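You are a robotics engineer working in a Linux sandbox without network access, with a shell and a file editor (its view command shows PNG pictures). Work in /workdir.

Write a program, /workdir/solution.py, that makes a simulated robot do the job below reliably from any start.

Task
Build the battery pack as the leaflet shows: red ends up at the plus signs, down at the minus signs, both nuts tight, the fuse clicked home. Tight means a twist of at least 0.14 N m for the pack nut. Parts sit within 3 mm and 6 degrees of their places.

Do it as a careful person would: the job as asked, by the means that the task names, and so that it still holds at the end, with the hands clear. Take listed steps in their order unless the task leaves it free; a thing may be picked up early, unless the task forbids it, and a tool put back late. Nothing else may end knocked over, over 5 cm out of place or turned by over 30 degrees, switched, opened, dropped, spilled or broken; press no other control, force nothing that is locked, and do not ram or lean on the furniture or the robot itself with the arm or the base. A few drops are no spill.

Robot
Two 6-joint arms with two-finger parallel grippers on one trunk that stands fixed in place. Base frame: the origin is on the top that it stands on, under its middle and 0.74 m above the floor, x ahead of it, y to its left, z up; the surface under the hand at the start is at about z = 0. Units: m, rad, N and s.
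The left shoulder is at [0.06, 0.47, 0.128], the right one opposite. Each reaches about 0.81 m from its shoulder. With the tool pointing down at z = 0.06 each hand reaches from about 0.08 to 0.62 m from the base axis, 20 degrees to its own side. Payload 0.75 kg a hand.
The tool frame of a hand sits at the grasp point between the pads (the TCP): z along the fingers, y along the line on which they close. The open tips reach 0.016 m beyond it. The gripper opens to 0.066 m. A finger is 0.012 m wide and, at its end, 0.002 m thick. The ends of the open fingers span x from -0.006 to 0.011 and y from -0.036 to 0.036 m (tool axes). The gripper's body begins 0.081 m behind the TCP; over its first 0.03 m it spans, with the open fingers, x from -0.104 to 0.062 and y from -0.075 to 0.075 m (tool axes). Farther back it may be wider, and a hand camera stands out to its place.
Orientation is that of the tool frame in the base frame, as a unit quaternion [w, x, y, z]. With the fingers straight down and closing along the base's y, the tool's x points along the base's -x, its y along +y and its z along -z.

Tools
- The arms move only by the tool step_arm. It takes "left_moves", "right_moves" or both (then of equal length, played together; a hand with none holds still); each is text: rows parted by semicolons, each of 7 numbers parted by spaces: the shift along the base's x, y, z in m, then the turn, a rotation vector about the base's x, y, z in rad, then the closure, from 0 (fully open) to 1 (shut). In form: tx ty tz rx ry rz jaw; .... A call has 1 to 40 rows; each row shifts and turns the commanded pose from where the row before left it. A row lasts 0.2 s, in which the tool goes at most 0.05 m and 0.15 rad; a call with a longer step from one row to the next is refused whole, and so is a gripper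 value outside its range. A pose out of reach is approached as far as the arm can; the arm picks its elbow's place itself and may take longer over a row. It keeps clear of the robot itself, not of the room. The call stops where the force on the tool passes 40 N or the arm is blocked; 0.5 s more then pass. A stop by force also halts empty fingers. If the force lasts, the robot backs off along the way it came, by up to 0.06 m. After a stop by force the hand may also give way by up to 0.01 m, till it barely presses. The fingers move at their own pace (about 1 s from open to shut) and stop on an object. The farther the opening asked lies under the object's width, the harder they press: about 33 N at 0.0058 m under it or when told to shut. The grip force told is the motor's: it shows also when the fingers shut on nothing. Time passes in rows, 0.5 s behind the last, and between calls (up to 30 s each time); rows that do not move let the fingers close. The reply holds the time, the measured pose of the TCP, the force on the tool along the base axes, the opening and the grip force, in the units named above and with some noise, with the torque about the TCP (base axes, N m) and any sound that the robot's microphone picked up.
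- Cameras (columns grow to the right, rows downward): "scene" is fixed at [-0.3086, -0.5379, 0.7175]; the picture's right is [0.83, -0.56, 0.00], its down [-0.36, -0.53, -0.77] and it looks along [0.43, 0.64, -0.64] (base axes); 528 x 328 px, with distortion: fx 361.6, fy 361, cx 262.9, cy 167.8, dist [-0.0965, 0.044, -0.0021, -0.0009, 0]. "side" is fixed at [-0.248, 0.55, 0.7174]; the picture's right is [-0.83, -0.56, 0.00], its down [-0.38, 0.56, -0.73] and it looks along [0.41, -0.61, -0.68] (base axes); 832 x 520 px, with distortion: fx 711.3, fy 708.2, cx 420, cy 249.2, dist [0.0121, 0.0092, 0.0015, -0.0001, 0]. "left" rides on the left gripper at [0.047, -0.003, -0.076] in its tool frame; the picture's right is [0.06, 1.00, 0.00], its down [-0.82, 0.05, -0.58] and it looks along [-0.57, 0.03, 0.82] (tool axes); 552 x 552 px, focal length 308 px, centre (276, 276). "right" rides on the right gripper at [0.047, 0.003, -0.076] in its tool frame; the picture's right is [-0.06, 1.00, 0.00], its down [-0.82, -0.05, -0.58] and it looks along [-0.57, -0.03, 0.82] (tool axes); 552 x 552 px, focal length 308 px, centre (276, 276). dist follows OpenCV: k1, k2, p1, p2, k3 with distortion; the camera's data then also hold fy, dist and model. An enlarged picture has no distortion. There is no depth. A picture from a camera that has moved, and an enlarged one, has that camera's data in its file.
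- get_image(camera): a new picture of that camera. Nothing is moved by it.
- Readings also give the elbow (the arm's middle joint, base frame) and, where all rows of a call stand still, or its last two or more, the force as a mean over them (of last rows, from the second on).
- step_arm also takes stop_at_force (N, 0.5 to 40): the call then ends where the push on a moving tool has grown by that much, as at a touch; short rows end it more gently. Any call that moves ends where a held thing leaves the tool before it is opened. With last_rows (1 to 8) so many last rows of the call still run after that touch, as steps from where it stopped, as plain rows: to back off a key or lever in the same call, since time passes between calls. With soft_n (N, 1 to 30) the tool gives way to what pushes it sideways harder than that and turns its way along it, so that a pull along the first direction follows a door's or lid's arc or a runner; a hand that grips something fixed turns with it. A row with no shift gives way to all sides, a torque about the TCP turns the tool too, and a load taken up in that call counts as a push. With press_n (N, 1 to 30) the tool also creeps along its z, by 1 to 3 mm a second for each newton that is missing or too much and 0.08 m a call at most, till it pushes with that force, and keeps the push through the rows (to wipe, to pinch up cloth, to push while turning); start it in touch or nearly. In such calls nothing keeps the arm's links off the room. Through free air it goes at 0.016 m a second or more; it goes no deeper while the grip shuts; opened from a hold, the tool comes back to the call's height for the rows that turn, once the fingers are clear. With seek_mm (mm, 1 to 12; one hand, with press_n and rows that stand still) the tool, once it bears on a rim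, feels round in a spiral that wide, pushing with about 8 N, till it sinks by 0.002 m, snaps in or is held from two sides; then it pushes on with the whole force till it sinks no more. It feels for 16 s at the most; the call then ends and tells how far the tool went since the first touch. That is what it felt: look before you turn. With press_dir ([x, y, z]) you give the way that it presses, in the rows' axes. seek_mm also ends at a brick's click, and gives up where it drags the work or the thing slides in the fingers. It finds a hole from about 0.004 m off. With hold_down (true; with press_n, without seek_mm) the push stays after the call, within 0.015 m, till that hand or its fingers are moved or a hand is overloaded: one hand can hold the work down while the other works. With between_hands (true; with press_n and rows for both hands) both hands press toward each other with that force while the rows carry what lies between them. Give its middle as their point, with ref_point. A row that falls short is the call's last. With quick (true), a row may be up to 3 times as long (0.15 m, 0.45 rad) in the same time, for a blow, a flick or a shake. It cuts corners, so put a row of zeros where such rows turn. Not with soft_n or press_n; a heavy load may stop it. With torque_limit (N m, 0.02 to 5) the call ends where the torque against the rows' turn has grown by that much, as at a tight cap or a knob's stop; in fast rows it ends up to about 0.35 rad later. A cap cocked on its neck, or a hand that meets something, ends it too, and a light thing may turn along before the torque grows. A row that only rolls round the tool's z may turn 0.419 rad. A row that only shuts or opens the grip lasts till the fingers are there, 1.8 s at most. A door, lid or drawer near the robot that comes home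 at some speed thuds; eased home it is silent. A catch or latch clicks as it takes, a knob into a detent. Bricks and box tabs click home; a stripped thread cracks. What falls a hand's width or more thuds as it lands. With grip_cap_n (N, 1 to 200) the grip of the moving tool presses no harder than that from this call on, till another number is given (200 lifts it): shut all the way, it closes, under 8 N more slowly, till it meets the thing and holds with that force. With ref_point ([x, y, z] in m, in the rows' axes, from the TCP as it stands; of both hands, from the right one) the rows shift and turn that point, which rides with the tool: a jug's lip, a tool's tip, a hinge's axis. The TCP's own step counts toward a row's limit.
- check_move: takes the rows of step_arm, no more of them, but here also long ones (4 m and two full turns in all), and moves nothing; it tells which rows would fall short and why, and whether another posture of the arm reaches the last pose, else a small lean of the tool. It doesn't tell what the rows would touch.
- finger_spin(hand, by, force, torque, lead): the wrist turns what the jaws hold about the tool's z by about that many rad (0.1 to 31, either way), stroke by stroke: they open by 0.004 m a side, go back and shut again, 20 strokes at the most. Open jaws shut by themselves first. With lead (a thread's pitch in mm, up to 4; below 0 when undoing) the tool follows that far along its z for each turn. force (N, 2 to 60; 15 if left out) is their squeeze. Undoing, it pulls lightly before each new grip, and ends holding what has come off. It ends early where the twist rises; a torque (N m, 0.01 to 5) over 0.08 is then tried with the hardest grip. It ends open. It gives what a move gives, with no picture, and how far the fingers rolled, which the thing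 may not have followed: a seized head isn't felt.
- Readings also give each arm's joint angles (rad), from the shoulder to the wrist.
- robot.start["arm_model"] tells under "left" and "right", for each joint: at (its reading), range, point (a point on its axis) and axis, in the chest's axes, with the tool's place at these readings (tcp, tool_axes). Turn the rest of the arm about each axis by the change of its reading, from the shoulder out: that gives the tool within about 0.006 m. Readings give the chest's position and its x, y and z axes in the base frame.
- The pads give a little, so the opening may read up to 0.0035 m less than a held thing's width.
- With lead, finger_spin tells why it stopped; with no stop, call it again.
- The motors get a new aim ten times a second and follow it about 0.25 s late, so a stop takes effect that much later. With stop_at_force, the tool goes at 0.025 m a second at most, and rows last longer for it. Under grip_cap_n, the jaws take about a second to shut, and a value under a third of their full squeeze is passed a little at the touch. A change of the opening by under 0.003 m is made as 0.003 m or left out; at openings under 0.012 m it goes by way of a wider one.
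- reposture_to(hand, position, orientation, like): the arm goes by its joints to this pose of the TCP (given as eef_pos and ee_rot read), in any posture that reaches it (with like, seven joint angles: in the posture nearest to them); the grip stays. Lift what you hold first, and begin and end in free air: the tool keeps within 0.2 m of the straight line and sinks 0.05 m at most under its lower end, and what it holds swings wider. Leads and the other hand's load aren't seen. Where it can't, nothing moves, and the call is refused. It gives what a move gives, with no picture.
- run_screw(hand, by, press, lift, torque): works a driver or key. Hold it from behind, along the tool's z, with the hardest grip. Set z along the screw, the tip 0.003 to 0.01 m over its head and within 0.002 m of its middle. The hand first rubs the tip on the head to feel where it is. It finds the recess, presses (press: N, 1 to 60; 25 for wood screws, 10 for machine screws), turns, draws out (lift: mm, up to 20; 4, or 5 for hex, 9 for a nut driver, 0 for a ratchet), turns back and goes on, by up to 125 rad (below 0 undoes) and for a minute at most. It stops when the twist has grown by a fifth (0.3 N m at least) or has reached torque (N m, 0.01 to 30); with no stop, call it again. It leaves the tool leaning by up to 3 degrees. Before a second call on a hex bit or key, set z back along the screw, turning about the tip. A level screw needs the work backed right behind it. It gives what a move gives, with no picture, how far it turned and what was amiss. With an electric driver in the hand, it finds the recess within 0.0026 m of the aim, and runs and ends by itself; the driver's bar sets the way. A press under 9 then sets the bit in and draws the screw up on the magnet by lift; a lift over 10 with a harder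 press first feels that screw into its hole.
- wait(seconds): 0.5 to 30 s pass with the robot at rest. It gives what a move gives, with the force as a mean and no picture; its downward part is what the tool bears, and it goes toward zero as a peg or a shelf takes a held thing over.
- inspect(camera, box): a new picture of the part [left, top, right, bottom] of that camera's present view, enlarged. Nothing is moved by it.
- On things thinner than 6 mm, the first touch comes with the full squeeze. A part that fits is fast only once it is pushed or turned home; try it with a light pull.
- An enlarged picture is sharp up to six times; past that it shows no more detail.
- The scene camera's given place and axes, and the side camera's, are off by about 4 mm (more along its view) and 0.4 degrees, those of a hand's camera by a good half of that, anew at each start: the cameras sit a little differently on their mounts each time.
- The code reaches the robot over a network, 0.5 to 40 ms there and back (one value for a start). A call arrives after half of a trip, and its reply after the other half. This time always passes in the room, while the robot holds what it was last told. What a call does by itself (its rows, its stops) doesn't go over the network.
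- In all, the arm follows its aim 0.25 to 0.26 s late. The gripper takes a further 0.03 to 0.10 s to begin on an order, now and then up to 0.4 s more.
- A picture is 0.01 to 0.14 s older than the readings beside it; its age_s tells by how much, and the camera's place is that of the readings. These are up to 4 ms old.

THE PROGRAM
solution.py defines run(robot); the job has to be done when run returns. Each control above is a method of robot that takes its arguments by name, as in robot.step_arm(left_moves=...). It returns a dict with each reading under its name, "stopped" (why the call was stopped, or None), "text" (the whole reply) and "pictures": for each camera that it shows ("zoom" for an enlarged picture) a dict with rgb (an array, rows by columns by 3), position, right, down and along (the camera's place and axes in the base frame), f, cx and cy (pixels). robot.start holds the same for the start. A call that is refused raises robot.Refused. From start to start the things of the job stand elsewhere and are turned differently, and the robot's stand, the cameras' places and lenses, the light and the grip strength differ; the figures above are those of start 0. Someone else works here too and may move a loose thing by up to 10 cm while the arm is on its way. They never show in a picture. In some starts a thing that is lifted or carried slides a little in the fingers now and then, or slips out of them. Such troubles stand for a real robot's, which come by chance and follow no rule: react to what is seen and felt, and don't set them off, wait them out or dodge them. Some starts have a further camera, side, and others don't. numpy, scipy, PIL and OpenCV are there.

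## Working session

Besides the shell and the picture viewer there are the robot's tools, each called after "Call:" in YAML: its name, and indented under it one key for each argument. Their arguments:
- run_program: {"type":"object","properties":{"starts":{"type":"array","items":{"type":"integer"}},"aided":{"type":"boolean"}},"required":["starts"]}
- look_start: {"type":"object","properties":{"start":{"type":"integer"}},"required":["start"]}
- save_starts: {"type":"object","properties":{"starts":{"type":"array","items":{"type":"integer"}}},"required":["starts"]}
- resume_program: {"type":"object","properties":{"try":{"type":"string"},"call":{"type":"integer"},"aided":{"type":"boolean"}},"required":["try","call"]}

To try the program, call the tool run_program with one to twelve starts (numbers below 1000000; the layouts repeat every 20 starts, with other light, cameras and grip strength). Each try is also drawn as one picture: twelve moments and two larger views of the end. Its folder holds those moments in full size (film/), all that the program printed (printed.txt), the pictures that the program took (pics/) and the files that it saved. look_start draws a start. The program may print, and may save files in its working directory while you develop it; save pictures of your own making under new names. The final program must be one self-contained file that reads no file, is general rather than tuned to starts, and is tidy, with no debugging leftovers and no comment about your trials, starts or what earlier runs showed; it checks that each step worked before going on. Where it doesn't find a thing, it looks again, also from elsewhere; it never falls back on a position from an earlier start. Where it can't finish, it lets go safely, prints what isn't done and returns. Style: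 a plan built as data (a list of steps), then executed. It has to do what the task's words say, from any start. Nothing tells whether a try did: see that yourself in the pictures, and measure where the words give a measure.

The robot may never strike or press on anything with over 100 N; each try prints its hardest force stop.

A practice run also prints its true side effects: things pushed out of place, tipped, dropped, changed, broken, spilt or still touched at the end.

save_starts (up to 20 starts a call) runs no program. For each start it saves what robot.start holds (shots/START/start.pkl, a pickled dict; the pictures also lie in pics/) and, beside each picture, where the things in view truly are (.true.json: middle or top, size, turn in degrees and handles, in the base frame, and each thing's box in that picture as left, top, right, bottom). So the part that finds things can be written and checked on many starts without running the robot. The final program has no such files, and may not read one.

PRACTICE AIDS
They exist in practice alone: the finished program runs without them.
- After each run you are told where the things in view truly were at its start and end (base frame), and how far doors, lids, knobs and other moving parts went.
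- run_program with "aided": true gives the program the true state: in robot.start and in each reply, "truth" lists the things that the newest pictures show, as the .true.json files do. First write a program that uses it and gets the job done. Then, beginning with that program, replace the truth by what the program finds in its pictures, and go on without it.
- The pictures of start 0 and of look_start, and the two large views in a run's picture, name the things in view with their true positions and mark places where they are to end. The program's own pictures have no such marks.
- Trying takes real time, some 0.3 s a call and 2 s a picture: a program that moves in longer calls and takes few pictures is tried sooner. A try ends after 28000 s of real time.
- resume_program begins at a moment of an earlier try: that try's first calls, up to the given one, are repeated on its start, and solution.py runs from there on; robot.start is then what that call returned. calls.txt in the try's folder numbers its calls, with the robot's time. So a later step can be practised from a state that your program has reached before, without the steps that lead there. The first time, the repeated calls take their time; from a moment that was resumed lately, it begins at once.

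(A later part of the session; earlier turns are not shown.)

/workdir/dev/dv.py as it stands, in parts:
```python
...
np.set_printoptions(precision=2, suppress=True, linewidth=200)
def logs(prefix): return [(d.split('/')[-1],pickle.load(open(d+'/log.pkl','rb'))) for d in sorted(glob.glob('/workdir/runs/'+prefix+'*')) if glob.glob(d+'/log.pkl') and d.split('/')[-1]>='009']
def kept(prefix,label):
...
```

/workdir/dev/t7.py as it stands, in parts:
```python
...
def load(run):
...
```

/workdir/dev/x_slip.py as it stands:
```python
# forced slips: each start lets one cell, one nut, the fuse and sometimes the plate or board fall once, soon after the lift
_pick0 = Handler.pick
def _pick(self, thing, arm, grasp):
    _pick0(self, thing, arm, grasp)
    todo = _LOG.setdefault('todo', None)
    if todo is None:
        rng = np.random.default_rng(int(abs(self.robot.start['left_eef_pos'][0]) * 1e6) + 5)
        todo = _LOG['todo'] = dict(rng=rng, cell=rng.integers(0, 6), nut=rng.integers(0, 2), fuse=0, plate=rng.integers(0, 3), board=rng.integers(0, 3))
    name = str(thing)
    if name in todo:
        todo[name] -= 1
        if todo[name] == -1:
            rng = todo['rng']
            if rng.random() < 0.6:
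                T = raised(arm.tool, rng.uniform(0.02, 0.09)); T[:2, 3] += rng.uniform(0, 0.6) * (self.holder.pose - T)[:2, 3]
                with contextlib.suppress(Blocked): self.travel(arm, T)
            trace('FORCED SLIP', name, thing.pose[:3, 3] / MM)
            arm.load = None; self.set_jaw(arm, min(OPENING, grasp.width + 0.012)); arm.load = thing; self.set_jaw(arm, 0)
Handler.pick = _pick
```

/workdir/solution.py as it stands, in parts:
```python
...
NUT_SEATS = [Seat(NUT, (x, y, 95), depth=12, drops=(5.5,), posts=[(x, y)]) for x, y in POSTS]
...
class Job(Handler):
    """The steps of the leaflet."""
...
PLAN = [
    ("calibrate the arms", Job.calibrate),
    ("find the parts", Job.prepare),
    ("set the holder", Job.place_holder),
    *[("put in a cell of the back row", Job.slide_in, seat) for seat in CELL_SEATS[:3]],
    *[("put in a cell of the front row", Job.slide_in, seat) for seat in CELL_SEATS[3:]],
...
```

Call:
run_program:
  starts: [3,200,201,203,208,210,211,215,219,222,226,229]

```text
start 3: the program ran to its end; ended at 1166 s after 756 calls; force stops 0; side effects: none; picture: runs/037_start3/film.png
truly, at the start (base frame, m): cell holder middle [0.188, -0.011, 0.047], turned 102.0 degrees; pack cell middle [0.126, 0.254, 0.037], turned -4.0 degrees; pack cell middle [0.271, 0.181, 0.037], turned -79.0 degrees; pack cell middle [0.188, 0.244, 0.037], turned -100.0 degrees; pack cell middle [0.232, 0.15, 0.037], turned -26.0 degrees; pack cell middle [0.175, 0.301, 0.033], turned -100.0 degrees; pack cell middle [0.28, 0.252, 0.033], turned 106.0 degrees; contact plate middle [0.25, -0.19, 0.009], turned -90.0 degrees; protection board middle [0.153, -0.157, 0.021], turned -15.0 degrees; blade fuse middle [0.118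, -0.24, 0.014], turned -90.0 degrees; pack nut middle [0.106, -0.113, 0.011], turned -166.0 degrees; pack nut middle [0.132, -0.172, 0.011], turned 73.0 degrees; battery pack leaflet middle [0.426, -0.009, 0.133], turned -86.0 degrees; lid tray middle [0.19, -0.19, 0.008], turned -90.0 degrees; cell tray middle [0.198, 0.208, 0.009], turned -75.0 degrees
truly, at the end (base frame, m): cell holder middle [0.184, 0.008, 0.047], turned 112.0 degrees; pack cell middle [0.195, 0.013, 0.041], turned 24.0 degrees; pack cell middle [0.181, -0.018, 0.041], turned 84.0 degrees; pack cell middle [0.164, 0.026, 0.041], turned 92.0 degrees; pack cell middle [0.173, 0.004, 0.041], turned -154.0 degrees; pack cell middle [0.186, 0.035, 0.041], turned 120.0 degrees; pack cell middle [0.204, -0.01, 0.041], turned 36.0 degrees; contact plate middle [0.183, 0.009, 0.074], turned 111.0 degrees; protection board middle [0.183, 0.009, 0.085], turned 111.0 degrees; blade fuse middle [0.192, 0.012, 0.094], turned 111.0 degrees; pack nut middle [0.165, 0.057, 0.089], turned -30.0 degrees; pack nut middle [0.203, -0.04, 0.089], turned -140.0 degrees; lid tray middle [0.189, -0.189, 0.008], turned -90.0 degrees; cell tray middle [0.198, 0.208, 0.009], turned -75.0 degrees; battery pack leaflet middle [0.426, -0.009, 0.133], turned -86.0 degrees
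Trouble while trying to run the second nut down: the holder is not where it was.
The pack is built.

start 200: the program ran to its end; ended at 1133 s after 739 calls; force stops 0; side effects: none; picture: runs/037_start200/film.png
truly, at the start (base frame, m): cell holder middle [0.125, 0.017, 0.047], turned -132.0 degrees; pack cell middle [0.144, 0.196, 0.037], turned 167.0 degrees; pack cell middle [0.074, 0.217, 0.037], turned -170.0 degrees; pack cell middle [0.121, 0.298, 0.037], turned -2.0 degrees; pack cell middle [0.146, 0.23, 0.037], turned 6.0 degrees; pack cell middle [0.22, 0.119, 0.033], turned 121.0 degrees; pack cell middle [0.121, 0.111, 0.033], turned -79.0 degrees; contact plate middle [0.201, -0.2, 0.009], turned -92.0 degrees; protection board middle [0.127, -0.27, 0.016], turned 112.0 degrees; blade fuse middle [0.067, -0.246, 0.014], turned -92.0 degrees; pack nut middle [0.097, -0.161, 0.011], turned -79.0 degrees; pack nut middle [0.028, -0.187, 0.009], turned 70.0 degrees; battery pack leaflet middle [0.381, 0.031, 0.133], turned -91.0 degrees; lid tray middle [0.141, -0.198, 0.008], turned -92.0 degrees; cell tray middle [0.14, 0.225, 0.009], turned -90.0 degrees
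truly, at the end (base frame, m): cell holder middle [0.147, -0.012, 0.047], turned -103.0 degrees; pack cell middle [0.153, -0.038, 0.041], turned 109.0 degrees; pack cell middle [0.135, -0.009, 0.041], turned 110.0 degrees; pack cell middle [0.13, -0.032, 0.041], turned 16.0 degrees; pack cell middle [0.14, 0.014, 0.041], turned -67.0 degrees; pack cell middle [0.164, 0.009, 0.041], turned 23.0 degrees; pack cell middle [0.158, -0.014, 0.041], turned 13.0 degrees; contact plate middle [0.147, -0.012, 0.074], turned -103.0 degrees; protection board middle [0.147, -0.012, 0.085], turned -103.0 degrees; blade fuse middle [0.139, -0.011, 0.094], turned -103.0 degrees; pack nut middle [0.158, 0.039, 0.089], turned 146.0 degrees; pack nut middle [0.135, -0.062, 0.089], turned -143.0 degrees; cell tray middle [0.14, 0.226, 0.009], turned -90.0 degrees; lid tray middle [0.142, -0.199, 0.008], turned -92.0 degrees; battery pack leaflet middle [0.381, 0.031, 0.133], turned -91.0 degrees
The pack is built.

start 201: the program ran to its end; ended at 1147 s after 757 calls; force stops 0; side effects: none; picture: runs/037_start201/film.png
truly, at the start (base frame, m): cell holder middle [0.23, 0.066, 0.047], turned 171.0 degrees; pack cell middle [0.205, 0.304, 0.037], turned -89.0 degrees; pack cell middle [0.242, 0.212, 0.037], turned -71.0 degrees; pack cell middle [0.282, 0.16, 0.033], turned 51.0 degrees; pack cell middle [0.173, 0.266, 0.037], turned 75.0 degrees; pack cell middle [0.275, 0.255, 0.037], turned -89.0 degrees; pack cell middle [0.309, 0.204, 0.037], turned 178.0 degrees; contact plate middle [0.3, -0.14, 0.009], turned -90.0 degrees; protection board middle [0.285, -0.206, 0.018], turned 17.0 degrees; blade fuse middle [0.168, -0.19, 0.014],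 turned -90.0 degrees; pack nut middle [0.188, -0.073, 0.011], turned -52.0 degrees; pack nut middle [0.168, -0.135, 0.011], turned -90.0 degrees; lid tray middle [0.24, -0.14, 0.008], turned -90.0 degrees; battery pack leaflet middle [0.482, 0.161, 0.133], turned -95.0 degrees; cell tray middle [0.24, 0.254, 0.009], turned -89.0 degrees
truly, at the end (base frame, m): cell holder middle [0.213, 0.02, 0.047], turned 156.0 degrees; pack cell middle [0.197, 0.04, 0.041], turned -25.0 degrees; pack cell middle [0.231, -0.001, 0.041], turned -102.0 degrees; pack cell middle [0.209, 0.009, 0.041], turned 117.0 degrees; pack cell middle [0.24, 0.021, 0.041], turned 154.0 degrees; pack cell middle [0.219, 0.031, 0.041], turned 3.0 degrees; pack cell middle [0.187, 0.018, 0.041], turned -22.0 degrees; contact plate middle [0.213, 0.019, 0.074], turned -24.0 degrees; protection board middle [0.213, 0.019, 0.085], turned 156.0 degrees; blade fuse middle [0.216, 0.027, 0.094], turned 156.0 degrees; pack nut middle [0.261, -0.001, 0.089], turned -162.0 degrees; pack nut middle [0.166, 0.041, 0.089], turned 89.0 degrees; cell tray middle [0.24, 0.255, 0.009], turned -89.0 degrees; lid tray middle [0.24, -0.14, 0.008], turned -90.0 degrees; battery pack leaflet middle [0.482, 0.161, 0.133], turned -95.0 degrees
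The pack is built.

start 203: the program ran to its end; ended at 1265 s after 786 calls; force stops 0; side effects: none; picture: runs/037_start203/film.png
truly, at the start (base frame, m): cell holder middle [0.188, -0.011, 0.047], turned 102.0 degrees; pack cell middle [0.126, 0.254, 0.037], turned -4.0 degrees; pack cell middle [0.271, 0.181, 0.037], turned -79.0 degrees; pack cell middle [0.188, 0.244, 0.037], turned -100.0 degrees; pack cell middle [0.232, 0.15, 0.037], turned -26.0 degrees; pack cell middle [0.175, 0.301, 0.033], turned -100.0 degrees; pack cell middle [0.28, 0.252, 0.033], turned 106.0 degrees; contact plate middle [0.25, -0.19, 0.009], turned -90.0 degrees; protection board middle [0.153, -0.157, 0.021], turned -15.0 degrees; blade fuse middle [0.118, -0.24, 0.014], turned -90.0 degrees; pack nut middle [0.106, -0.113, 0.011], turned -166.0 degrees; pack nut middle [0.132, -0.172, 0.011], turned 73.0 degrees; battery pack leaflet middle [0.426, -0.009, 0.133], turned -86.0 degrees; cell tray middle [0.198, 0.208, 0.009], turned -75.0 degrees; lid tray middle [0.19, -0.19, 0.008], turned -90.0 degrees
truly, at the end (base frame, m): cell holder middle [0.188, 0.012, 0.047], turned 126.0 degrees; pack cell middle [0.197, 0.019, 0.041], turned 59.0 degrees; pack cell middle [0.192, -0.014, 0.041], turned 100.0 degrees; pack cell middle [0.164, 0.024, 0.041], turned -1.0 degrees; pack cell middle [0.178, 0.005, 0.041], turned -140.0 degrees; pack cell middle [0.183, 0.038, 0.041], turned 133.0 degrees; pack cell middle [0.211, 0.0, 0.041], turned 153.0 degrees; contact plate middle [0.187, 0.012, 0.074], turned -54.0 degrees; protection board middle [0.187, 0.012, 0.085], turned 126.0 degrees; blade fuse middle [0.194, 0.017, 0.094], turned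 126.0 degrees; pack nut middle [0.218, -0.03, 0.089], turned 34.0 degrees; pack nut middle [0.157, 0.054, 0.089], turned 130.0 degrees; lid tray middle [0.19, -0.19, 0.008], turned -90.0 degrees; cell tray middle [0.198, 0.208, 0.009], turned -75.0 degrees; battery pack leaflet middle [0.426, -0.009, 0.133], turned -86.0 degrees
Trouble while trying to put in a cell of the back row: the cell slipped out of the fingers.
Trouble while trying to put on the contact plate: the plate slipped out of the fingers.
Trouble while trying to put on the second nut: no nut can be picked up.
The pack is built.

start 208: the program ran to its end; ended at 1174 s after 793 calls; force stops 0; side effects: none; picture: runs/037_start208/film.png
truly, at the start (base frame, m): cell holder middle [0.155, -0.018, 0.047], turned -6.0 degrees; pack cell middle [0.187, 0.138, 0.037], turned 140.0 degrees; pack cell middle [0.115, 0.197, 0.037], turned -171.0 degrees; pack cell middle [0.176, 0.197, 0.037], turned 49.0 degrees; pack cell middle [0.212, 0.251, 0.037], turned -85.0 degrees; pack cell middle [0.238, 0.164, 0.037], turned -123.0 degrees; pack cell middle [0.125, 0.265, 0.037], turned -42.0 degrees; contact plate middle [0.25, -0.191, 0.009], turned -75.0 degrees; protection board middle [0.245, -0.18, 0.018], turned 17.0 degrees; blade fuse middle [0.135, -0.272, 0.014], turned -75.0 degrees; pack nut middle [0.109, -0.171, 0.011], turned -75.0 degrees; pack nut middle [0.121, -0.219, 0.011], turned -75.0 degrees; battery pack leaflet middle [0.443, -0.023, 0.133], turned -93.0 degrees; cell tray middle [0.181, 0.198, 0.009], turned -85.0 degrees; lid tray middle [0.192, -0.206, 0.008], turned -75.0 degrees
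truly, at the end (base frame, m): cell holder middle [0.2, -0.03, 0.047], turned -33.0 degrees; pack cell middle [0.206, -0.019, 0.041], turned 32.0 degrees; pack cell middle [0.193, -0.04, 0.041], turned 66.0 degrees; pack cell middle [0.226, -0.032, 0.041], turned 137.0 degrees; pack cell middle [0.173, -0.027, 0.041], turned 159.0 degrees; pack cell middle [0.186, -0.006, 0.041], turned -46.0 degrees; pack cell middle [0.213, -0.053, 0.041], turned 31.0 degrees; contact plate middle [0.2, -0.029, 0.074], turned 147.0 degrees; protection board middle [0.2, -0.029, 0.085], turned -33.0 degrees; blade fuse middle [0.196, -0.037, 0.094], turned 146.0 degrees; pack nut middle [0.156, -0.002, 0.089], turned -23.0 degrees; pack nut middle [0.244, -0.058, 0.089], turned -19.0 degrees; cell tray middle [0.181, 0.199, 0.009], turned -85.0 degrees; lid tray middle [0.193, -0.206, 0.008], turned -75.0 degrees; battery pack leaflet middle [0.443, -0.023, 0.133], turned -93.0 degrees
The pack is built.

start 210: the program ran to its end; ended at 1105 s after 701 calls; force stops 0; side effects: none; picture: runs/037_start210/film.png
truly, at the start (base frame, m): cell holder middle [0.303, 0.008, 0.047], turned 145.0 degrees; pack cell middle [0.253, 0.27, 0.037], turned 54.0 degrees; pack cell middle [0.256, 0.215, 0.037], turned 52.0 degrees; pack cell middle [0.367, 0.282, 0.037], turned 175.0 degrees; pack cell middle [0.325, 0.25, 0.037], turned -23.0 degrees; pack cell middle [0.329, 0.14, 0.037], turned -81.0 degrees; pack cell middle [0.389, 0.208, 0.037], turned 24.0 degrees; contact plate middle [0.404, -0.184, 0.009], turned -84.0 degrees; protection board middle [0.316, -0.155, 0.02], turned -49.0 degrees; blade fuse middle [0.277, -0.248, 0.014], turned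 -84.0 degrees; pack nut middle [0.224, -0.146, 0.008], turned 0.0 degrees; pack nut middle [0.229, -0.195, 0.007], turned -126.0 degrees; cell tray middle [0.324, 0.212, 0.009], turned -86.0 degrees; lid tray middle [0.344, -0.191, 0.008], turned -84.0 degrees; battery pack leaflet middle [0.588, -0.016, 0.133], turned -93.0 degrees
truly, at the end (base frame, m): cell holder middle [0.272, 0.014, 0.047], turned 151.0 degrees; pack cell middle [0.299, 0.012, 0.041], turned -63.0 degrees; pack cell middle [0.287, -0.009, 0.041], turned 142.0 degrees; pack cell middle [0.257, 0.036, 0.041], turned -138.0 degrees; pack cell middle [0.278, 0.024, 0.041], turned -66.0 degrees; pack cell middle [0.267, 0.003, 0.041], turned -19.0 degrees; pack cell middle [0.245, 0.015, 0.041], turned 127.0 degrees; contact plate middle [0.272, 0.013, 0.074], turned 151.0 degrees; protection board middle [0.272, 0.013, 0.085], turned 151.0 degrees; blade fuse middle [0.277, 0.02, 0.095], turned 153.0 degrees; pack nut middle [0.317, -0.012, 0.089], turned 59.0 degrees; pack nut middle [0.227, 0.039, 0.089], turned 177.0 degrees; cell tray middle [0.324, 0.212, 0.009], turned -86.0 degrees; lid tray middle [0.344, -0.191, 0.008], turned -84.0 degrees
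The pack is built.

start 211: the program ran to its end; ended at 1172 s after 750 calls; force stops 0; side effects: none; picture: runs/037_start211/film.png
truly, at the start (base frame, m): cell holder middle [0.292, -0.016, 0.047], turned 15.0 degrees; pack cell middle [0.381, 0.182, 0.033], turned -5.0 degrees; pack cell middle [0.306, 0.196, 0.037], turned 57.0 degrees; pack cell middle [0.255, 0.105, 0.037], turned -90.0 degrees; pack cell middle [0.223, 0.134, 0.037], turned 95.0 degrees; pack cell middle [0.247, 0.177, 0.037], turned -27.0 degrees; pack cell middle [0.345, 0.227, 0.037], turned -95.0 degrees; contact plate middle [0.341, -0.252, 0.009], turned 90.0 degrees; protection board middle [0.199, -0.158, 0.018], turned -177.0 degrees; blade fuse middle [0.214, -0.276, 0.014], turned -93.0 degrees; pack nut middle [0.219, -0.17, 0.012], turned -93.0 degrees; pack nut middle [0.197, -0.228, 0.011], turned 14.0 degrees; cell tray middle [0.29, 0.155, 0.009], turned -90.0 degrees; lid tray middle [0.289, -0.23, 0.008], turned -93.0 degrees; battery pack leaflet middle [0.527, -0.021, 0.133], turned -92.0 degrees
truly, at the end (base frame, m): cell holder middle [0.247, 0.007, 0.047], turned 1.0 degrees; pack cell middle [0.224, -0.005, 0.041], turned 72.0 degrees; pack cell middle [0.247, -0.005, 0.041], turned 63.0 degrees; pack cell middle [0.247, 0.019, 0.041], turned 164.0 degrees; pack cell middle [0.223, 0.019, 0.041], turned -64.0 degrees; pack cell middle [0.271, 0.019, 0.041], turned -137.0 degrees; pack cell middle [0.271, -0.005, 0.041], turned -6.0 degrees; contact plate middle [0.248, 0.007, 0.074], turned -180.0 degrees; protection board middle [0.248, 0.008, 0.085], turned 1.0 degrees; blade fuse middle [0.248, -0.001, 0.094], turned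 1.0 degrees; pack nut middle [0.299, 0.008, 0.089], turned -24.0 degrees; pack nut middle [0.195, 0.006, 0.089], turned -154.0 degrees; lid tray middle [0.288, -0.231, 0.008], turned -93.0 degrees; cell tray middle [0.29, 0.155, 0.009], turned -90.0 degrees
The pack is built.

start 215: the program ran to its end; ended at 1152 s after 752 calls; force stops 0; side effects: none; picture: runs/037_start215/film.png
truly, at the start (base frame, m): cell holder middle [0.272, 0.021, 0.047], turned 77.0 degrees; pack cell middle [0.259, 0.274, 0.037], turned -38.0 degrees; pack cell middle [0.203, 0.351, 0.033], turned 124.0 degrees; pack cell middle [0.149, 0.265, 0.033], turned -105.0 degrees; pack cell middle [0.303, 0.283, 0.037], turned 104.0 degrees; pack cell middle [0.353, 0.194, 0.009], turned -118.0 degrees; pack cell middle [0.326, 0.35, 0.033], turned -19.0 degrees; contact plate middle [0.299, -0.158, 0.009], turned -92.0 degrees; protection board middle [0.129, -0.1, 0.015], turned 40.0 degrees; blade fuse middle [0.165, -0.203, 0.014], turned -92.0 degrees; pack nut middle [0.167, -0.097, 0.012], turned -93.0 degrees; pack nut middle [0.151, -0.142, 0.011], turned -32.0 degrees; battery pack leaflet middle [0.48, -0.005, 0.133], turned -92.0 degrees; lid tray middle [0.239, -0.155, 0.008], turned -92.0 degrees; cell tray middle [0.24, 0.255, 0.009], turned -90.0 degrees
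truly, at the end (base frame, m): cell holder middle [0.247, -0.017, 0.047], turned 13.0 degrees; pack cell middle [0.244, -0.005, 0.041], turned -160.0 degrees; pack cell middle [0.249, -0.029, 0.041], turned -172.0 degrees; pack cell middle [0.221, -0.011, 0.041], turned -30.0 degrees; pack cell middle [0.268, 0.0, 0.041], turned 60.0 degrees; pack cell middle [0.272, -0.024, 0.041], turned -179.0 degrees; pack cell middle [0.226, -0.034, 0.041], turned 159.0 degrees; contact plate middle [0.247, -0.017, 0.074], turned 12.0 degrees; protection board middle [0.247, -0.017, 0.085], turned 12.0 degrees; blade fuse middle [0.249, -0.026, 0.094], turned 13.0 degrees; pack nut middle [0.196, -0.029, 0.089], turned 108.0 degrees; pack nut middle [0.298, -0.006, 0.089], turned 60.0 degrees; cell tray middle [0.24, 0.255, 0.009], turned -90.0 degrees; lid tray middle [0.238, -0.156, 0.008], turned -92.0 degrees; battery pack leaflet middle [0.48, -0.005, 0.133], turned -92.0 degrees
The pack is built.

start 219: the program ran to its end; ended at 1122 s after 744 calls; force stops 0; side effects: none; picture: runs/037_start219/film.png
truly, at the start (base frame, m): cell holder middle [0.251, -0.065, 0.047], turned 19.0 degrees; pack cell middle [0.18, 0.125, 0.037], turned 9.0 degrees; pack cell middle [0.181, 0.085, 0.037], turned -43.0 degrees; pack cell middle [0.244, 0.135, 0.037], turned -101.0 degrees; pack cell middle [0.311, 0.166, 0.037], turned 87.0 degrees; pack cell middle [0.243, 0.204, 0.037], turned -153.0 degrees; pack cell middle [0.238, 0.095, 0.037], turned -120.0 degrees; contact plate middle [0.3, -0.24, 0.009], turned -90.0 degrees; protection board middle [0.27, -0.292, 0.018], turned 76.0 degrees; blade fuse middle [0.168, -0.29, 0.014], turned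 -90.0 degrees; pack nut middle [0.192, -0.189, 0.011], turned 60.0 degrees; pack nut middle [0.202, -0.252, 0.011], turned 149.0 degrees; battery pack leaflet middle [0.491, 0.005, 0.133], turned -86.0 degrees; cell tray middle [0.244, 0.16, 0.009], turned -87.0 degrees; lid tray middle [0.24, -0.24, 0.008], turned -90.0 degrees
truly, at the end (base frame, m): cell holder middle [0.245, -0.034, 0.047], turned 21.0 degrees; pack cell middle [0.249, -0.045, 0.041], turned -4.0 degrees; pack cell middle [0.218, -0.031, 0.041], turned 93.0 degrees; pack cell middle [0.263, -0.014, 0.041], turned 137.0 degrees; pack cell middle [0.227, -0.054, 0.041], turned -81.0 degrees; pack cell middle [0.272, -0.037, 0.041], turned -28.0 degrees; pack cell middle [0.241, -0.023, 0.041], turned -38.0 degrees; contact plate middle [0.245, -0.034, 0.074], turned 21.0 degrees; protection board middle [0.245, -0.034, 0.085], turned 21.0 degrees; blade fuse middle [0.248, -0.042, 0.094], turned 22.0 degrees; pack nut middle [0.197, -0.053, 0.089], turned -125.0 degrees; pack nut middle [0.294, -0.016, 0.089], turned 37.0 degrees; lid tray middle [0.24, -0.24, 0.008], turned -90.0 degrees; cell tray middle [0.244, 0.16, 0.009], turned -87.0 degrees
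The pack is built.

start 222: the program ran to its end; ended at 1107 s after 743 calls; force stops 0; side effects: none; picture: runs/037_start222/film.png
truly, at the start (base frame, m): cell holder middle [0.198, -0.002, 0.047], turned 127.0 degrees; pack cell middle [0.103, 0.239, 0.037], turned 16.0 degrees; pack cell middle [0.176, 0.278, 0.037], turned 32.0 degrees; pack cell middle [0.133, 0.278, 0.037], turned -139.0 degrees; pack cell middle [0.201, 0.11, 0.033], turned -128.0 degrees; pack cell middle [0.102, 0.179, 0.037], turned -79.0 degrees; pack cell middle [0.224, 0.145, 0.037], turned 25.0 degrees; contact plate middle [0.25, -0.19, 0.009], turned -90.0 degrees; protection board middle [0.205, -0.284, 0.013], turned 110.0 degrees; blade fuse middle [0.118, -0.24, 0.014], turned -90.0 degrees; pack nut middle [0.16, -0.14, 0.011], turned 171.0 degrees; pack nut middle [0.118, -0.185, 0.011], turned -90.0 degrees; battery pack leaflet middle [0.427, 0.024, 0.133], turned -93.0 degrees; lid tray middle [0.19, -0.19, 0.008], turned -90.0 degrees; cell tray middle [0.17, 0.205, 0.009], turned -90.0 degrees
truly, at the end (base frame, m): cell holder middle [0.192, 0.011, 0.047], turned 132.0 degrees; pack cell middle [0.201, 0.019, 0.041], turned 41.0 degrees; pack cell middle [0.216, 0.001, 0.041], turned -2.0 degrees; pack cell middle [0.185, 0.036, 0.041], turned -66.0 degrees; pack cell middle [0.182, 0.003, 0.041], turned -43.0 degrees; pack cell middle [0.167, 0.02, 0.041], turned 92.0 degrees; pack cell middle [0.198, -0.015, 0.041], turned -12.0 degrees; contact plate middle [0.191, 0.011, 0.074], turned -49.0 degrees; protection board middle [0.191, 0.011, 0.085], turned 132.0 degrees; blade fuse middle [0.198, 0.016, 0.094], turned 131.0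 degrees; pack nut middle [0.157, 0.05, 0.089], turned 0.0 degrees; pack nut middle [0.226, -0.028, 0.089], turned -61.0 degrees; lid tray middle [0.19, -0.19, 0.008], turned -90.0 degrees; cell tray middle [0.17, 0.206, 0.009], turned -90.0 degrees; battery pack leaflet middle [0.427, 0.024, 0.133], turned -93.0 degrees
The pack is built.

start 226: the program ran to its end; ended at 1090 s after 729 calls; force stops 0; side effects: none; picture: runs/037_start226/film.png
truly, at the start (base frame, m): cell holder middle [0.231, 0.053, 0.047], turned -35.0 degrees; pack cell middle [0.205, 0.305, 0.037], turned -90.0 degrees; pack cell middle [0.205, 0.255, 0.037], turned -90.0 degrees; pack cell middle [0.3, 0.255, 0.037], turned 166.0 degrees; pack cell middle [0.304, 0.322, 0.037], turned -29.0 degrees; pack cell middle [0.241, 0.207, 0.037], turned -25.0 degrees; pack cell middle [0.306, 0.209, 0.037], turned -176.0 degrees; contact plate middle [0.3, -0.14, 0.009], turned -90.0 degrees; protection board middle [0.28, -0.227, 0.014], turned -162.0 degrees; blade fuse middle [0.168, -0.19, 0.014], turned -90.0 degrees; pack nut middle [0.188, -0.126, 0.011], turned 78.0 degrees; pack nut middle [0.236, -0.159, 0.011], turned -169.0 degrees; lid tray middle [0.24, -0.14, 0.008], turned -90.0 degrees; battery pack leaflet middle [0.482, 0.123, 0.133], turned -93.0 degrees; cell tray middle [0.24, 0.255, 0.009], turned -90.0 degrees
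truly, at the end (base frame, m): cell holder middle [0.239, 0.014, 0.047], turned -36.0 degrees; pack cell middle [0.212, 0.019, 0.041], turned -127.0 degrees; pack cell middle [0.265, 0.01, 0.041], turned -128.0 degrees; pack cell middle [0.232, 0.005, 0.041], turned -82.0 degrees; pack cell middle [0.251, -0.009, 0.041], turned 10.0 degrees; pack cell middle [0.246, 0.024, 0.041], turned 43.0 degrees; pack cell middle [0.227, 0.038, 0.041], turned -41.0 degrees; contact plate middle [0.239, 0.014, 0.074], turned 144.0 degrees; protection board middle [0.239, 0.014, 0.085], turned -36.0 degrees; blade fuse middle [0.234, 0.007, 0.094], turned 144.0 degrees; pack nut middle [0.197, 0.045, 0.089], turned -1.0 degrees; pack nut middle [0.281, -0.016, 0.089], turned 4.0 degrees; cell tray middle [0.24, 0.255, 0.009], turned -90.0 degrees; lid tray middle [0.24, -0.14, 0.008], turned -90.0 degrees; battery pack leaflet middle [0.482, 0.123, 0.133], turned -93.0 degrees
The pack is built.

start 229: the program ran to its end; ended at 1151 s after 753 calls; force stops 0; side effects: none; picture: runs/037_start229/film.png
truly, at the start (base frame, m): cell holder middle [0.276, 0.05, 0.047], turned 88.0 degrees; pack cell middle [0.349, 0.309, 0.037], turned 162.0 degrees; pack cell middle [0.272, 0.24, 0.037], turned 86.0 degrees; pack cell middle [0.323, 0.159, 0.033], turned -34.0 degrees; pack cell middle [0.296, 0.301, 0.037], turned -21.0 degrees; pack cell middle [0.357, 0.222, 0.037], turned -154.0 degrees; pack cell middle [0.29, 0.201, 0.037], turned 50.0 degrees; contact plate middle [0.35, -0.14, 0.009], turned -90.0 degrees; protection board middle [0.356, -0.081, 0.018], turned 168.0 degrees; blade fuse middle [0.218, -0.19, 0.014], turned -90.0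 degrees; pack nut middle [0.201, -0.083, 0.011], turned -171.0 degrees; pack nut middle [0.218, -0.135, 0.011], turned -90.0 degrees; lid tray middle [0.29, -0.14, 0.008], turned -90.0 degrees; battery pack leaflet middle [0.537, 0.002, 0.133], turned -89.0 degrees; cell tray middle [0.29, 0.255, 0.009], turned -90.0 degrees
truly, at the end (base frame, m): cell holder middle [0.239, 0.003, 0.047], turned 157.0 degrees; pack cell middle [0.221, 0.023, 0.041], turned -147.0 degrees; pack cell middle [0.212, 0.001, 0.041], turned 71.0 degrees; pack cell middle [0.234, -0.008, 0.041], turned 33.0 degrees; pack cell middle [0.266, 0.005, 0.041], turned -57.0 degrees; pack cell middle [0.243, 0.014, 0.041], turned 71.0 degrees; pack cell middle [0.256, -0.017, 0.041], turned -75.0 degrees; contact plate middle [0.238, 0.003, 0.074], turned -23.0 degrees; protection board middle [0.239, 0.003, 0.085], turned 157.0 degrees; blade fuse middle [0.242, 0.011, 0.094], turned 156.0 degrees; pack nut middle [0.191, 0.024, 0.089], turned -108.0 degrees; pack nut middle [0.287, -0.017, 0.089], turned 20.0 degrees; cell tray middle [0.29, 0.255, 0.009], turned -90.0 degrees; lid tray middle [0.29, -0.14, 0.008], turned -90.0 degrees
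The pack is built.
```

```bash
cd /workdir; for d in runs/037_*; do echo "== $d $(grep real $d/trace.txt | tail -1)"; grep -v "steer\| try" $d/trace.txt | awk '/==== step (15|16|17)/{if(t)print t; t=""} /twists/{t=$0} /snap|click|crack|thud/{print}' | cut -c1-170; done
```

```text
== runs/037_start200 [739  1132] real 2645.757 cpu 71.667
[589   926]   twists [0.09 0.11 0.12 0.18 0.14 0.15 0.19 0.17 0.21] []
[700  1074]   twists [0.09 0.11 0.13 0.15 0.17 0.2  0.23] []
[732  1123]    >> step_arm None ['heard: snap']
== runs/037_start201 [757  1147] real 2519.829 cpu 65.345
[596   923]   twists [0.06 0.12 0.16 0.15 0.12 0.17 0.18 0.21] []
[713  1084]   twists [0.1  0.11 0.12 0.17 0.15 0.2  0.22] []
[750  1138]    >> step_arm None ['heard: snap']
== runs/037_start203 [786  1265] real 2573.344 cpu 118.839
[629  1050]   twists [0.11 0.16 0.17 0.2 ] []
[741  1200]   twists [0.1  0.1  0.13 0.16 0.15 0.16 0.22] []
[779  1255]    >> step_arm None ['heard: snap']
== runs/037_start208 [793  1174] real 2575.932 cpu 72.31
[619   934]   twists [0.12 0.17 0.18 0.17 0.18 0.21] []
[742  1098]   twists [0.08 0.09 0.12 0.13 0.15 0.19 0.2 ] []
[786  1165]    >> step_arm None ['heard: snap']
== runs/037_start210 [701  1105] real 2275.334 cpu 60.798
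[550   888]   twists [0.1  0.14 0.17 0.19 0.2 ] []
[662  1046]   twists [0.07 0.08 0.1  0.14 0.15 0.21] []
[694  1094]    >> step_arm None ['heard: snap']
== runs/037_start211 [750  1172] real 2611.898 cpu 68.802
[587   941]   twists [0.09 0.13 0.17 0.16 0.16 0.21] []
[712  1113]   twists [0.08 0.1  0.11 0.1  0.12 0.14 0.14 0.2 ] []
[743  1160]    >> step_arm None ['heard: snap']
== runs/037_start215 [752  1152] real 2519.604 cpu 71.194
[586   920]   twists [0.1  0.14 0.16 0.2  0.22] []
[713  1093]   twists [0.07 0.09 0.12 0.13 0.15 0.17 0.19 0.2 ] []
[745  1140]    >> step_arm None ['heard: snap']
== runs/037_start219 [744  1122] real 2519.869 cpu 61.61
[570   883]   twists [0.07 0.15 0.2  0.2  0.16 0.21] []
[704  1062]   twists [0.04 0.09 0.11 0.12 0.13 0.16 0.17 0.22] []
[737  1110]    >> step_arm None ['heard: snap']
== runs/037_start222 [743  1107] real 2479.235 cpu 63.823
[564   860]   twists [0.09 0.14 0.17 0.19 0.22] []
[697  1040]   twists [0.05 0.09 0.11 0.1  0.15 0.13 0.15 0.18 0.2 ] []
[736  1097]    >> step_arm None ['heard: snap']
== runs/037_start226 [729  1090] real 2415.871 cpu 62.888
[554   858]   twists [0.08 0.13 0.13 0.18 0.2  0.21] []
[687  1030]   twists [0.07 0.08 0.1  0.08 0.13 0.15 0.17 0.2  0.2 ] []
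[722  1081]    >> step_arm None ['heard: snap']
== runs/037_start229 [753  1150] real 2558.988 cpu 66.808
[563   885]   twists [0.11 0.15 0.17 0.22] []
[708  1085]   twists [0.05 0.09 0.11 0.12 0.16 0.16 0.2  0.22] []
[746  1141]    >> step_arm None ['heard: snap']
== runs/037_start3 [756  1166] real 2391.562 cpu 77.106
[606   953]   twists [0.05 0.13 0.23] []
[718  1108]   twists [0.08 0.06 0.11 0.16 0.15 0.16 0.2 ] []
[749  1156]    >> step_arm None ['heard: snap']
```

```bash
cd /workdir; grep -v "steer\| try\|>>" runs/037_start3/trace.txt | grep -B8 -A8 TROUBLE | cut -c1-200; echo; grep -v "steer\| try\|>>" runs/037_start203/trace.txt | grep -B3 -A12 "no nut" | cut -c1-220; grep -v "steer\| try" runs/037_start210/trace.txt | sed -n '/step 17/,$p' | cut -c1-220 | tail -22
```

```text
[488   758]   stroke 4.619 None 1.642 []
[491   767]   sight nut 0.882 67 moved [-1.05  1.79 -0.99  0.04 -0.02  0.  ] [155.06  54.22  95.65]
[492   768]   stroke 4.611 None 0.651 []
[495   776]   sight nut 0.882 67 moved [-1.14  1.75 -0.47  0.01 -0.02  0.  ] [153.92  55.97  95.18]
[496   777]   stroke 4.603 None 0.184 []
[499   784]   sight nut 0.868 66 moved [-1.11  2.05 -0.64 -0.01 -0.03 -0.  ] [152.81  58.02  94.54]
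[500   785]   stroke 4.586 None -0.456 []
[503   789]   sight holder 0.095 38 moved [-22.07  -1.48   1.98   0.15  -0.08  -9.76] [172.93   9.08   0.02]
[503   789] TROUBLE the holder is not where it was
[515   808]   surveyed [] []
[517   813]   surveyed [] []
[520   819]   sight nut 0.921 70 moved [-0.84  0.81 -3.51 -0.04  0.01  0.  ] [155.43  58.23  97.01]
[526   827]   sight holder 0.952 340 moved [-1.31  0.52 -4.14 -0.84  0.15 -0.42] [177.18  11.68  -0.46]
[526   827] ==== step 15 tighten the second nut
[526   827]   twosome 2.0 0.025 left [ 76.88  15.89  93.33   0.27  70.45 -18.31] [49.85 26.06 96.31 57.15 75.91 60.61]
[529   836]   sight nut 0.947 72 moved [-0.55 -3.78 -0.63  0.01 -0.01  0.  ] [198.81 -38.63  95.51]
[535   844]   sight nut 0.855 65 moved [-0.62  0.25  1.43  0.   -0.01  0.  ] [154.94  59.72  97.19]

[445   758]   stroke 4.777 None 1.021 []
[448   761]   sight holder 0.798 335 moved [ 0.33 -0.57 -0.25 -0.55 -0.13 -0.66] [192.23  12.94  -1.2 ]
[448   761] ==== step 13 put on the second nut
[448   761] TROUBLE no nut can be picked up
[460   781]   surveyed [(True, array([ 128.02, -169.39,   16.02]), array([-0.17, -0.02,  0.98]))] []
[463   788]   sight holder 0.828 331 moved [-4.24 -0.65 -2.25 -0.07  0.09 -0.07] [193.25  13.7   -1.15]
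[463   788]   sight nut 0.0 0 moved [-6.14  3.31 -8.92  1.05 -0.79  0.  ] [152.74  56.32  84.8 ]
[466   794]   examine nut 0.827 [ 127.34 -172.17   16.88] [0. 0. 1.] []
[466   794] pick nut right [ 127.34 -172.17   16.88] yaw -90.0
[468   798]   sight nut 0.961 73 moved [-0.07  0.32  0.36 -0.39  1.14 -0.01] [ 127.27 -171.85   17.24]
[473   805]   closed on nut right 0.018 [ 0.45 -0.98 -0.27 -0.14 -0.02 -0.35]
[476   813]   in hand nut 0.979 47 off [ 1.05  0.09  0.98  0.52 -0.02 -0.  ] 0.018
[477   813]   sight holder 0.636 187 moved [-1.42 -1.46 -0.08  0.01  0.23  0.39] [191.83  12.24  -1.23]
[478   813]   guide 0.75 24 [-0.12  0.11  0.   -0.   -0.    0.  ]
[480   815]   in hand nut 0.771 37 off [-0.17 -0.02  0.29  0.02  0.07  0.  ] 0.018
[481   815]   sight holder 0.673 210 moved [ 0.69  0.55 -0.68  0.34 -0.42 -0.42] [192.52  12.79  -1.92]
[678  1074]   sight holder 0.829 208 moved [-0.21 -0.08 -0.22 -0.14  0.15  0.11] [268.49  18.7   -0.97]
[680  1076]   in hand fuse 0.8 24 off [ 0.56  0.03 -1.2   0.05 -9.22 -0.04] 0.004
[681  1076]   sight holder 0.74 216 moved [ 0.31  0.57  0.05  0.21 -0.17 -0.11] [268.8   19.27  -0.92]
[681  1076]   views differ [ 0.01  0.18  0.09  0.21 -0.17 -0.11]
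[687  1084]   over [ 0.28  0.04 -0.19 -0.1  -0.2  -0.01]
[688  1085]   entered [-0.37 -0.97 -1.01 -0.37 -0.07  0.19]
[688  1085] []
[689  1086]    press 15 None F [4.6, 12.3, 13.7] w 0.004 tip [-4.77 -9.35 96.65] lean [-6.76  4.5 ] lag [-0.3  -0.07  0.63 -1.27  0.2   0.18]
[690  1088]    press 19 None F [-1.8, 7.3, 15.7] w 0.004 tip [-4.88 -9.21 96.4 ] lean [-6.24  4.2 ] lag [-0.53  0.41  0.93 -1.47  0.22 -0.13]
[691  1090]    press 23 None F [4.4, 17.7, 20.7] w 0.004 tip [-5.08 -8.86 95.51] lean [-5.63  3.86] lag [-0.79  0.93  1.03 -1.56  0.4  -0.1 ]
[692  1091]    press 27 None F [-0.6, 14.1, 22.4] w 0.004 tip [-5.26 -8.69 95.32] lean [-5.33  3.68] lag [-0.91  1.42  1.29 -2.02  0.44 -0.1 ]
[693  1093]    press 31 None F [-0.1, 17.7, 26.9] w 0.004 tip [-5.31 -8.52 94.99] lean [-4.96  3.46] lag [-1.07  1.89  1.56 -2.4   0.49 -0.12]
[694  1094]    >> step_arm None ['heard: snap']
[694  1094]    press 35 None F [-3.1, 12.2, 25.0] w 0.004 tip [-5.6  -8.07 92.29] lean [-4.27  2.8 ] lag [-1.41  2.15  1.79 -2.27  0.54 -0.12]
[695  1096]    eased F [1.0, 7.0, 6.7] w 0.004 tip [-5.62 -8.14 92.13] lean [-3.75  2.6 ] lag [-0.22 -0.99  0.12 -0.61  0.12 -0.06]
[696  1096] []
[700  1101]   sight holder 0.836 285 moved [ 1.38 -1.71  0.01 -0.24  0.01 -0.5 ] [270.18  17.56  -0.91]
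[700  1101]   sight fuse 1.0 66 moved [ 0.1  -0.4   1.39  0.83  0.51  1.59] [273.98  24.89 104.52]
[700  1101]   seated [ 0.1  -0.4   1.39  0.83  0.51  1.59]
[700  1101] ==== step 18 take the hands away
[701  1105] ==== step 19 end
[701  1105] real 2275.334 cpu 60.798
```

```bash
cd /workdir/dev; cat > t92.py <<'E'
from dv import *
import gc
out=[]
for d in sorted(glob.glob('/workdir/runs/'+sys.argv[1]+'*')):
    name=d.split('/')[-1]; L=pickle.load(open(d+'/log.pkl','rb')); n=L['states'][9][0]
    v=[v for v in L['views'] if v['n']<=n and v['label']=='sight holder'][-1]
    im=cv2.imdecode(np.frombuffer(v['rgb'],np.uint8),1); im=cv2.resize(im,(330,330),interpolation=cv2.INTER_AREA)
    for c,t in(((0,0,0),3),((0,255,255),1)): cv2.putText(im,name,(3,14),0,.5,c,t)
    out.append(im); del L; gc.collect()
while len(out)%4: out.append(0*out[0])
cv2.imwrite('t.png',np.vstack([np.hstack(out[i:i+4]) for i in range(0,len(out),4)]))
E
python t92.py 037_
```

```text
(no output)
```

View /workdir/dev/t.png

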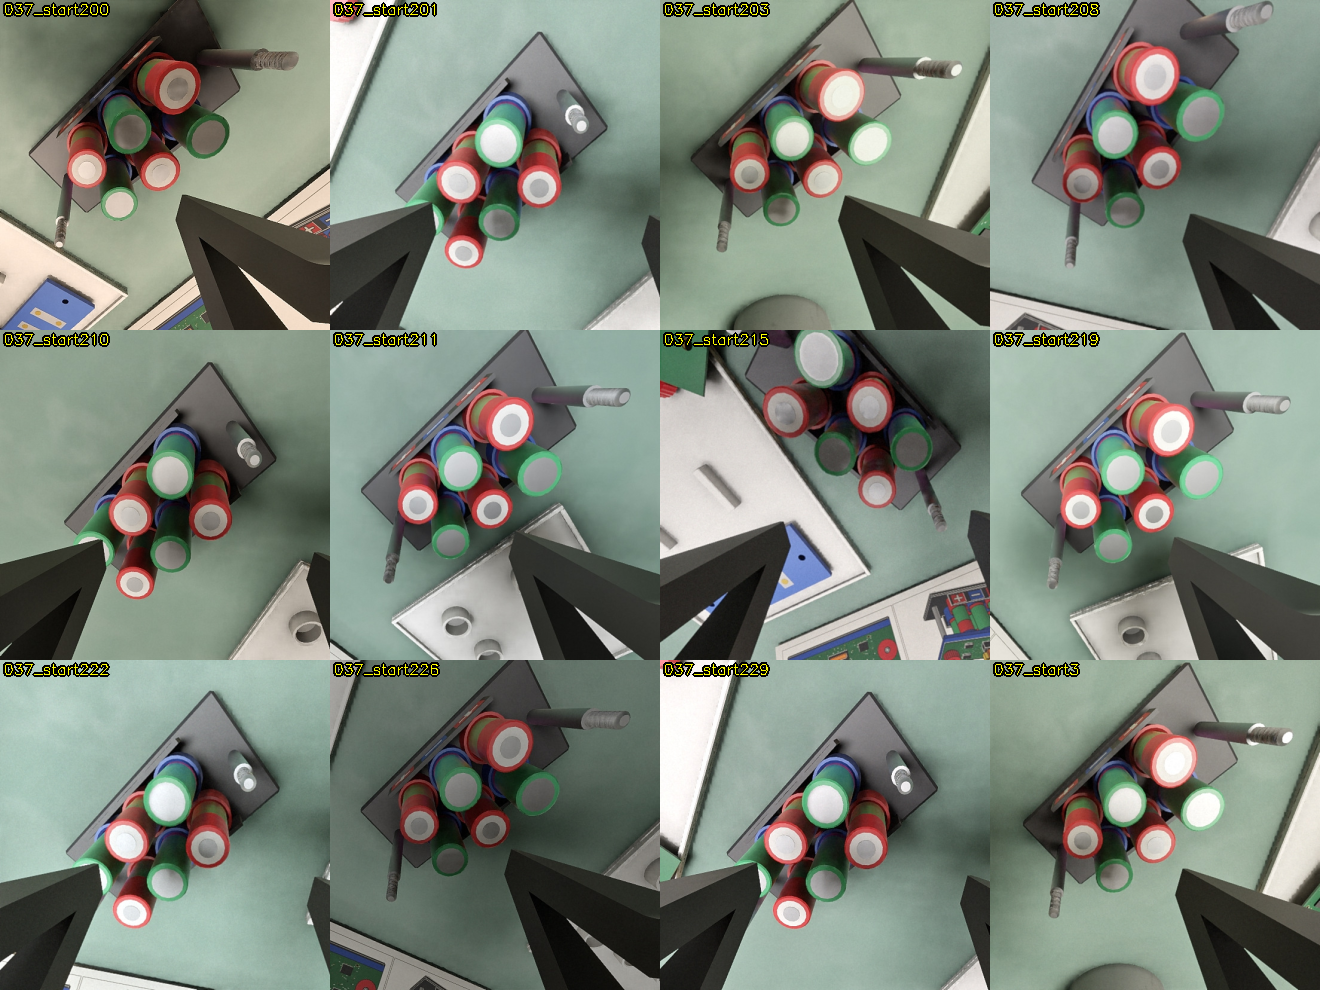

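View /workdir/runs/037_start210/film.png

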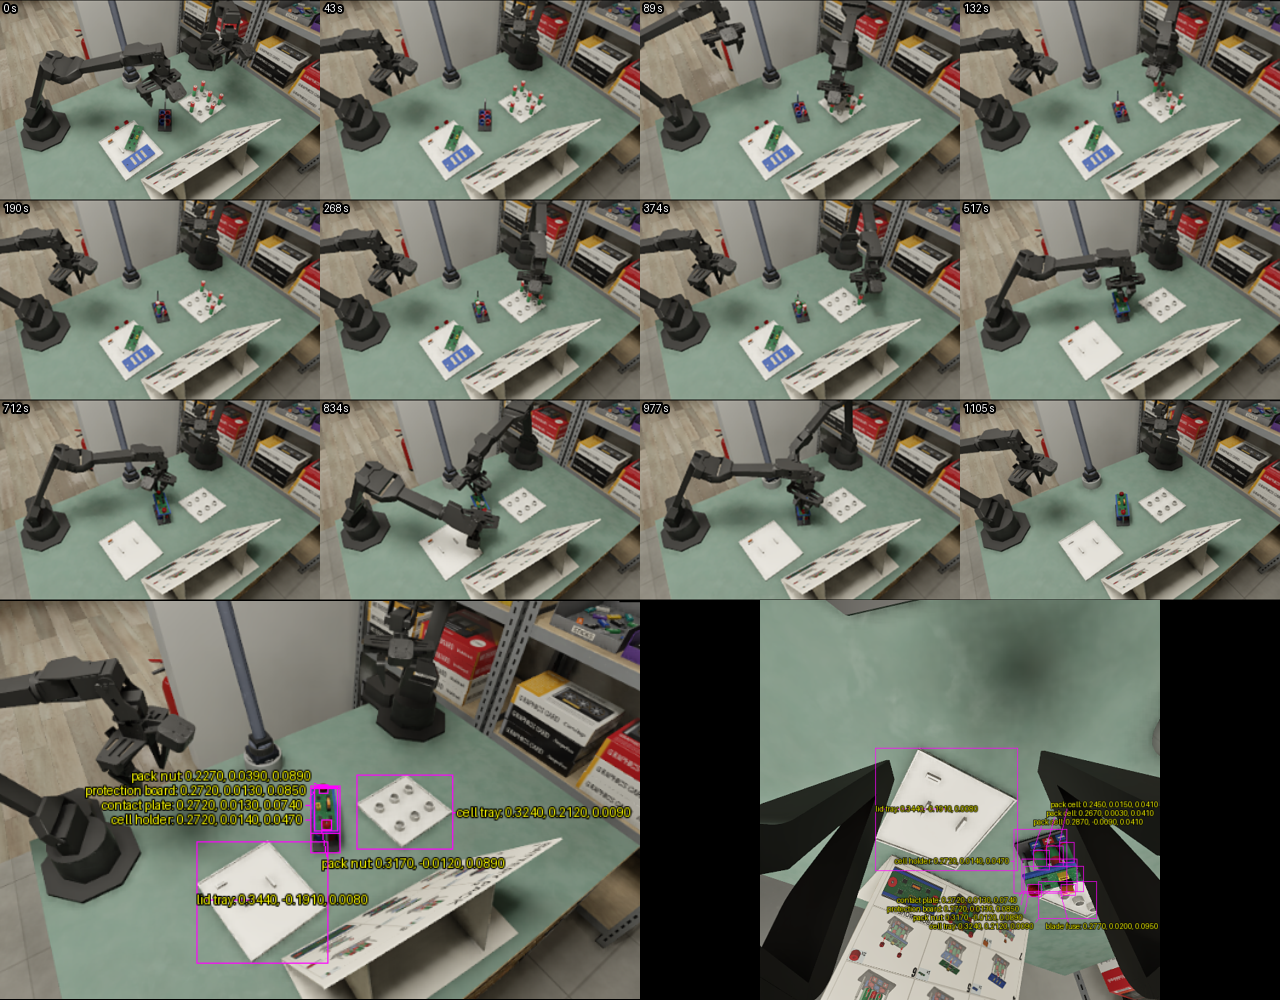

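```bash
cd /workdir/dev; cp -r src src_037; python build.py final; cp ../solution.py final_037.py; cat > x_recheck.py <<'E'
# after the fuse, feel both nuts again
PLAN[-1:-1] = [("recheck second nut", Job.tighten, NUT_SEATS[1], NUT_SEATS[0]), ("recheck first nut", Job.tighten, NUT_SEATS[0], NUT_SEATS[1])]
E
python build.py x_slip.py x_recheck.py
```

```text
2337 lines
2485 lines
```

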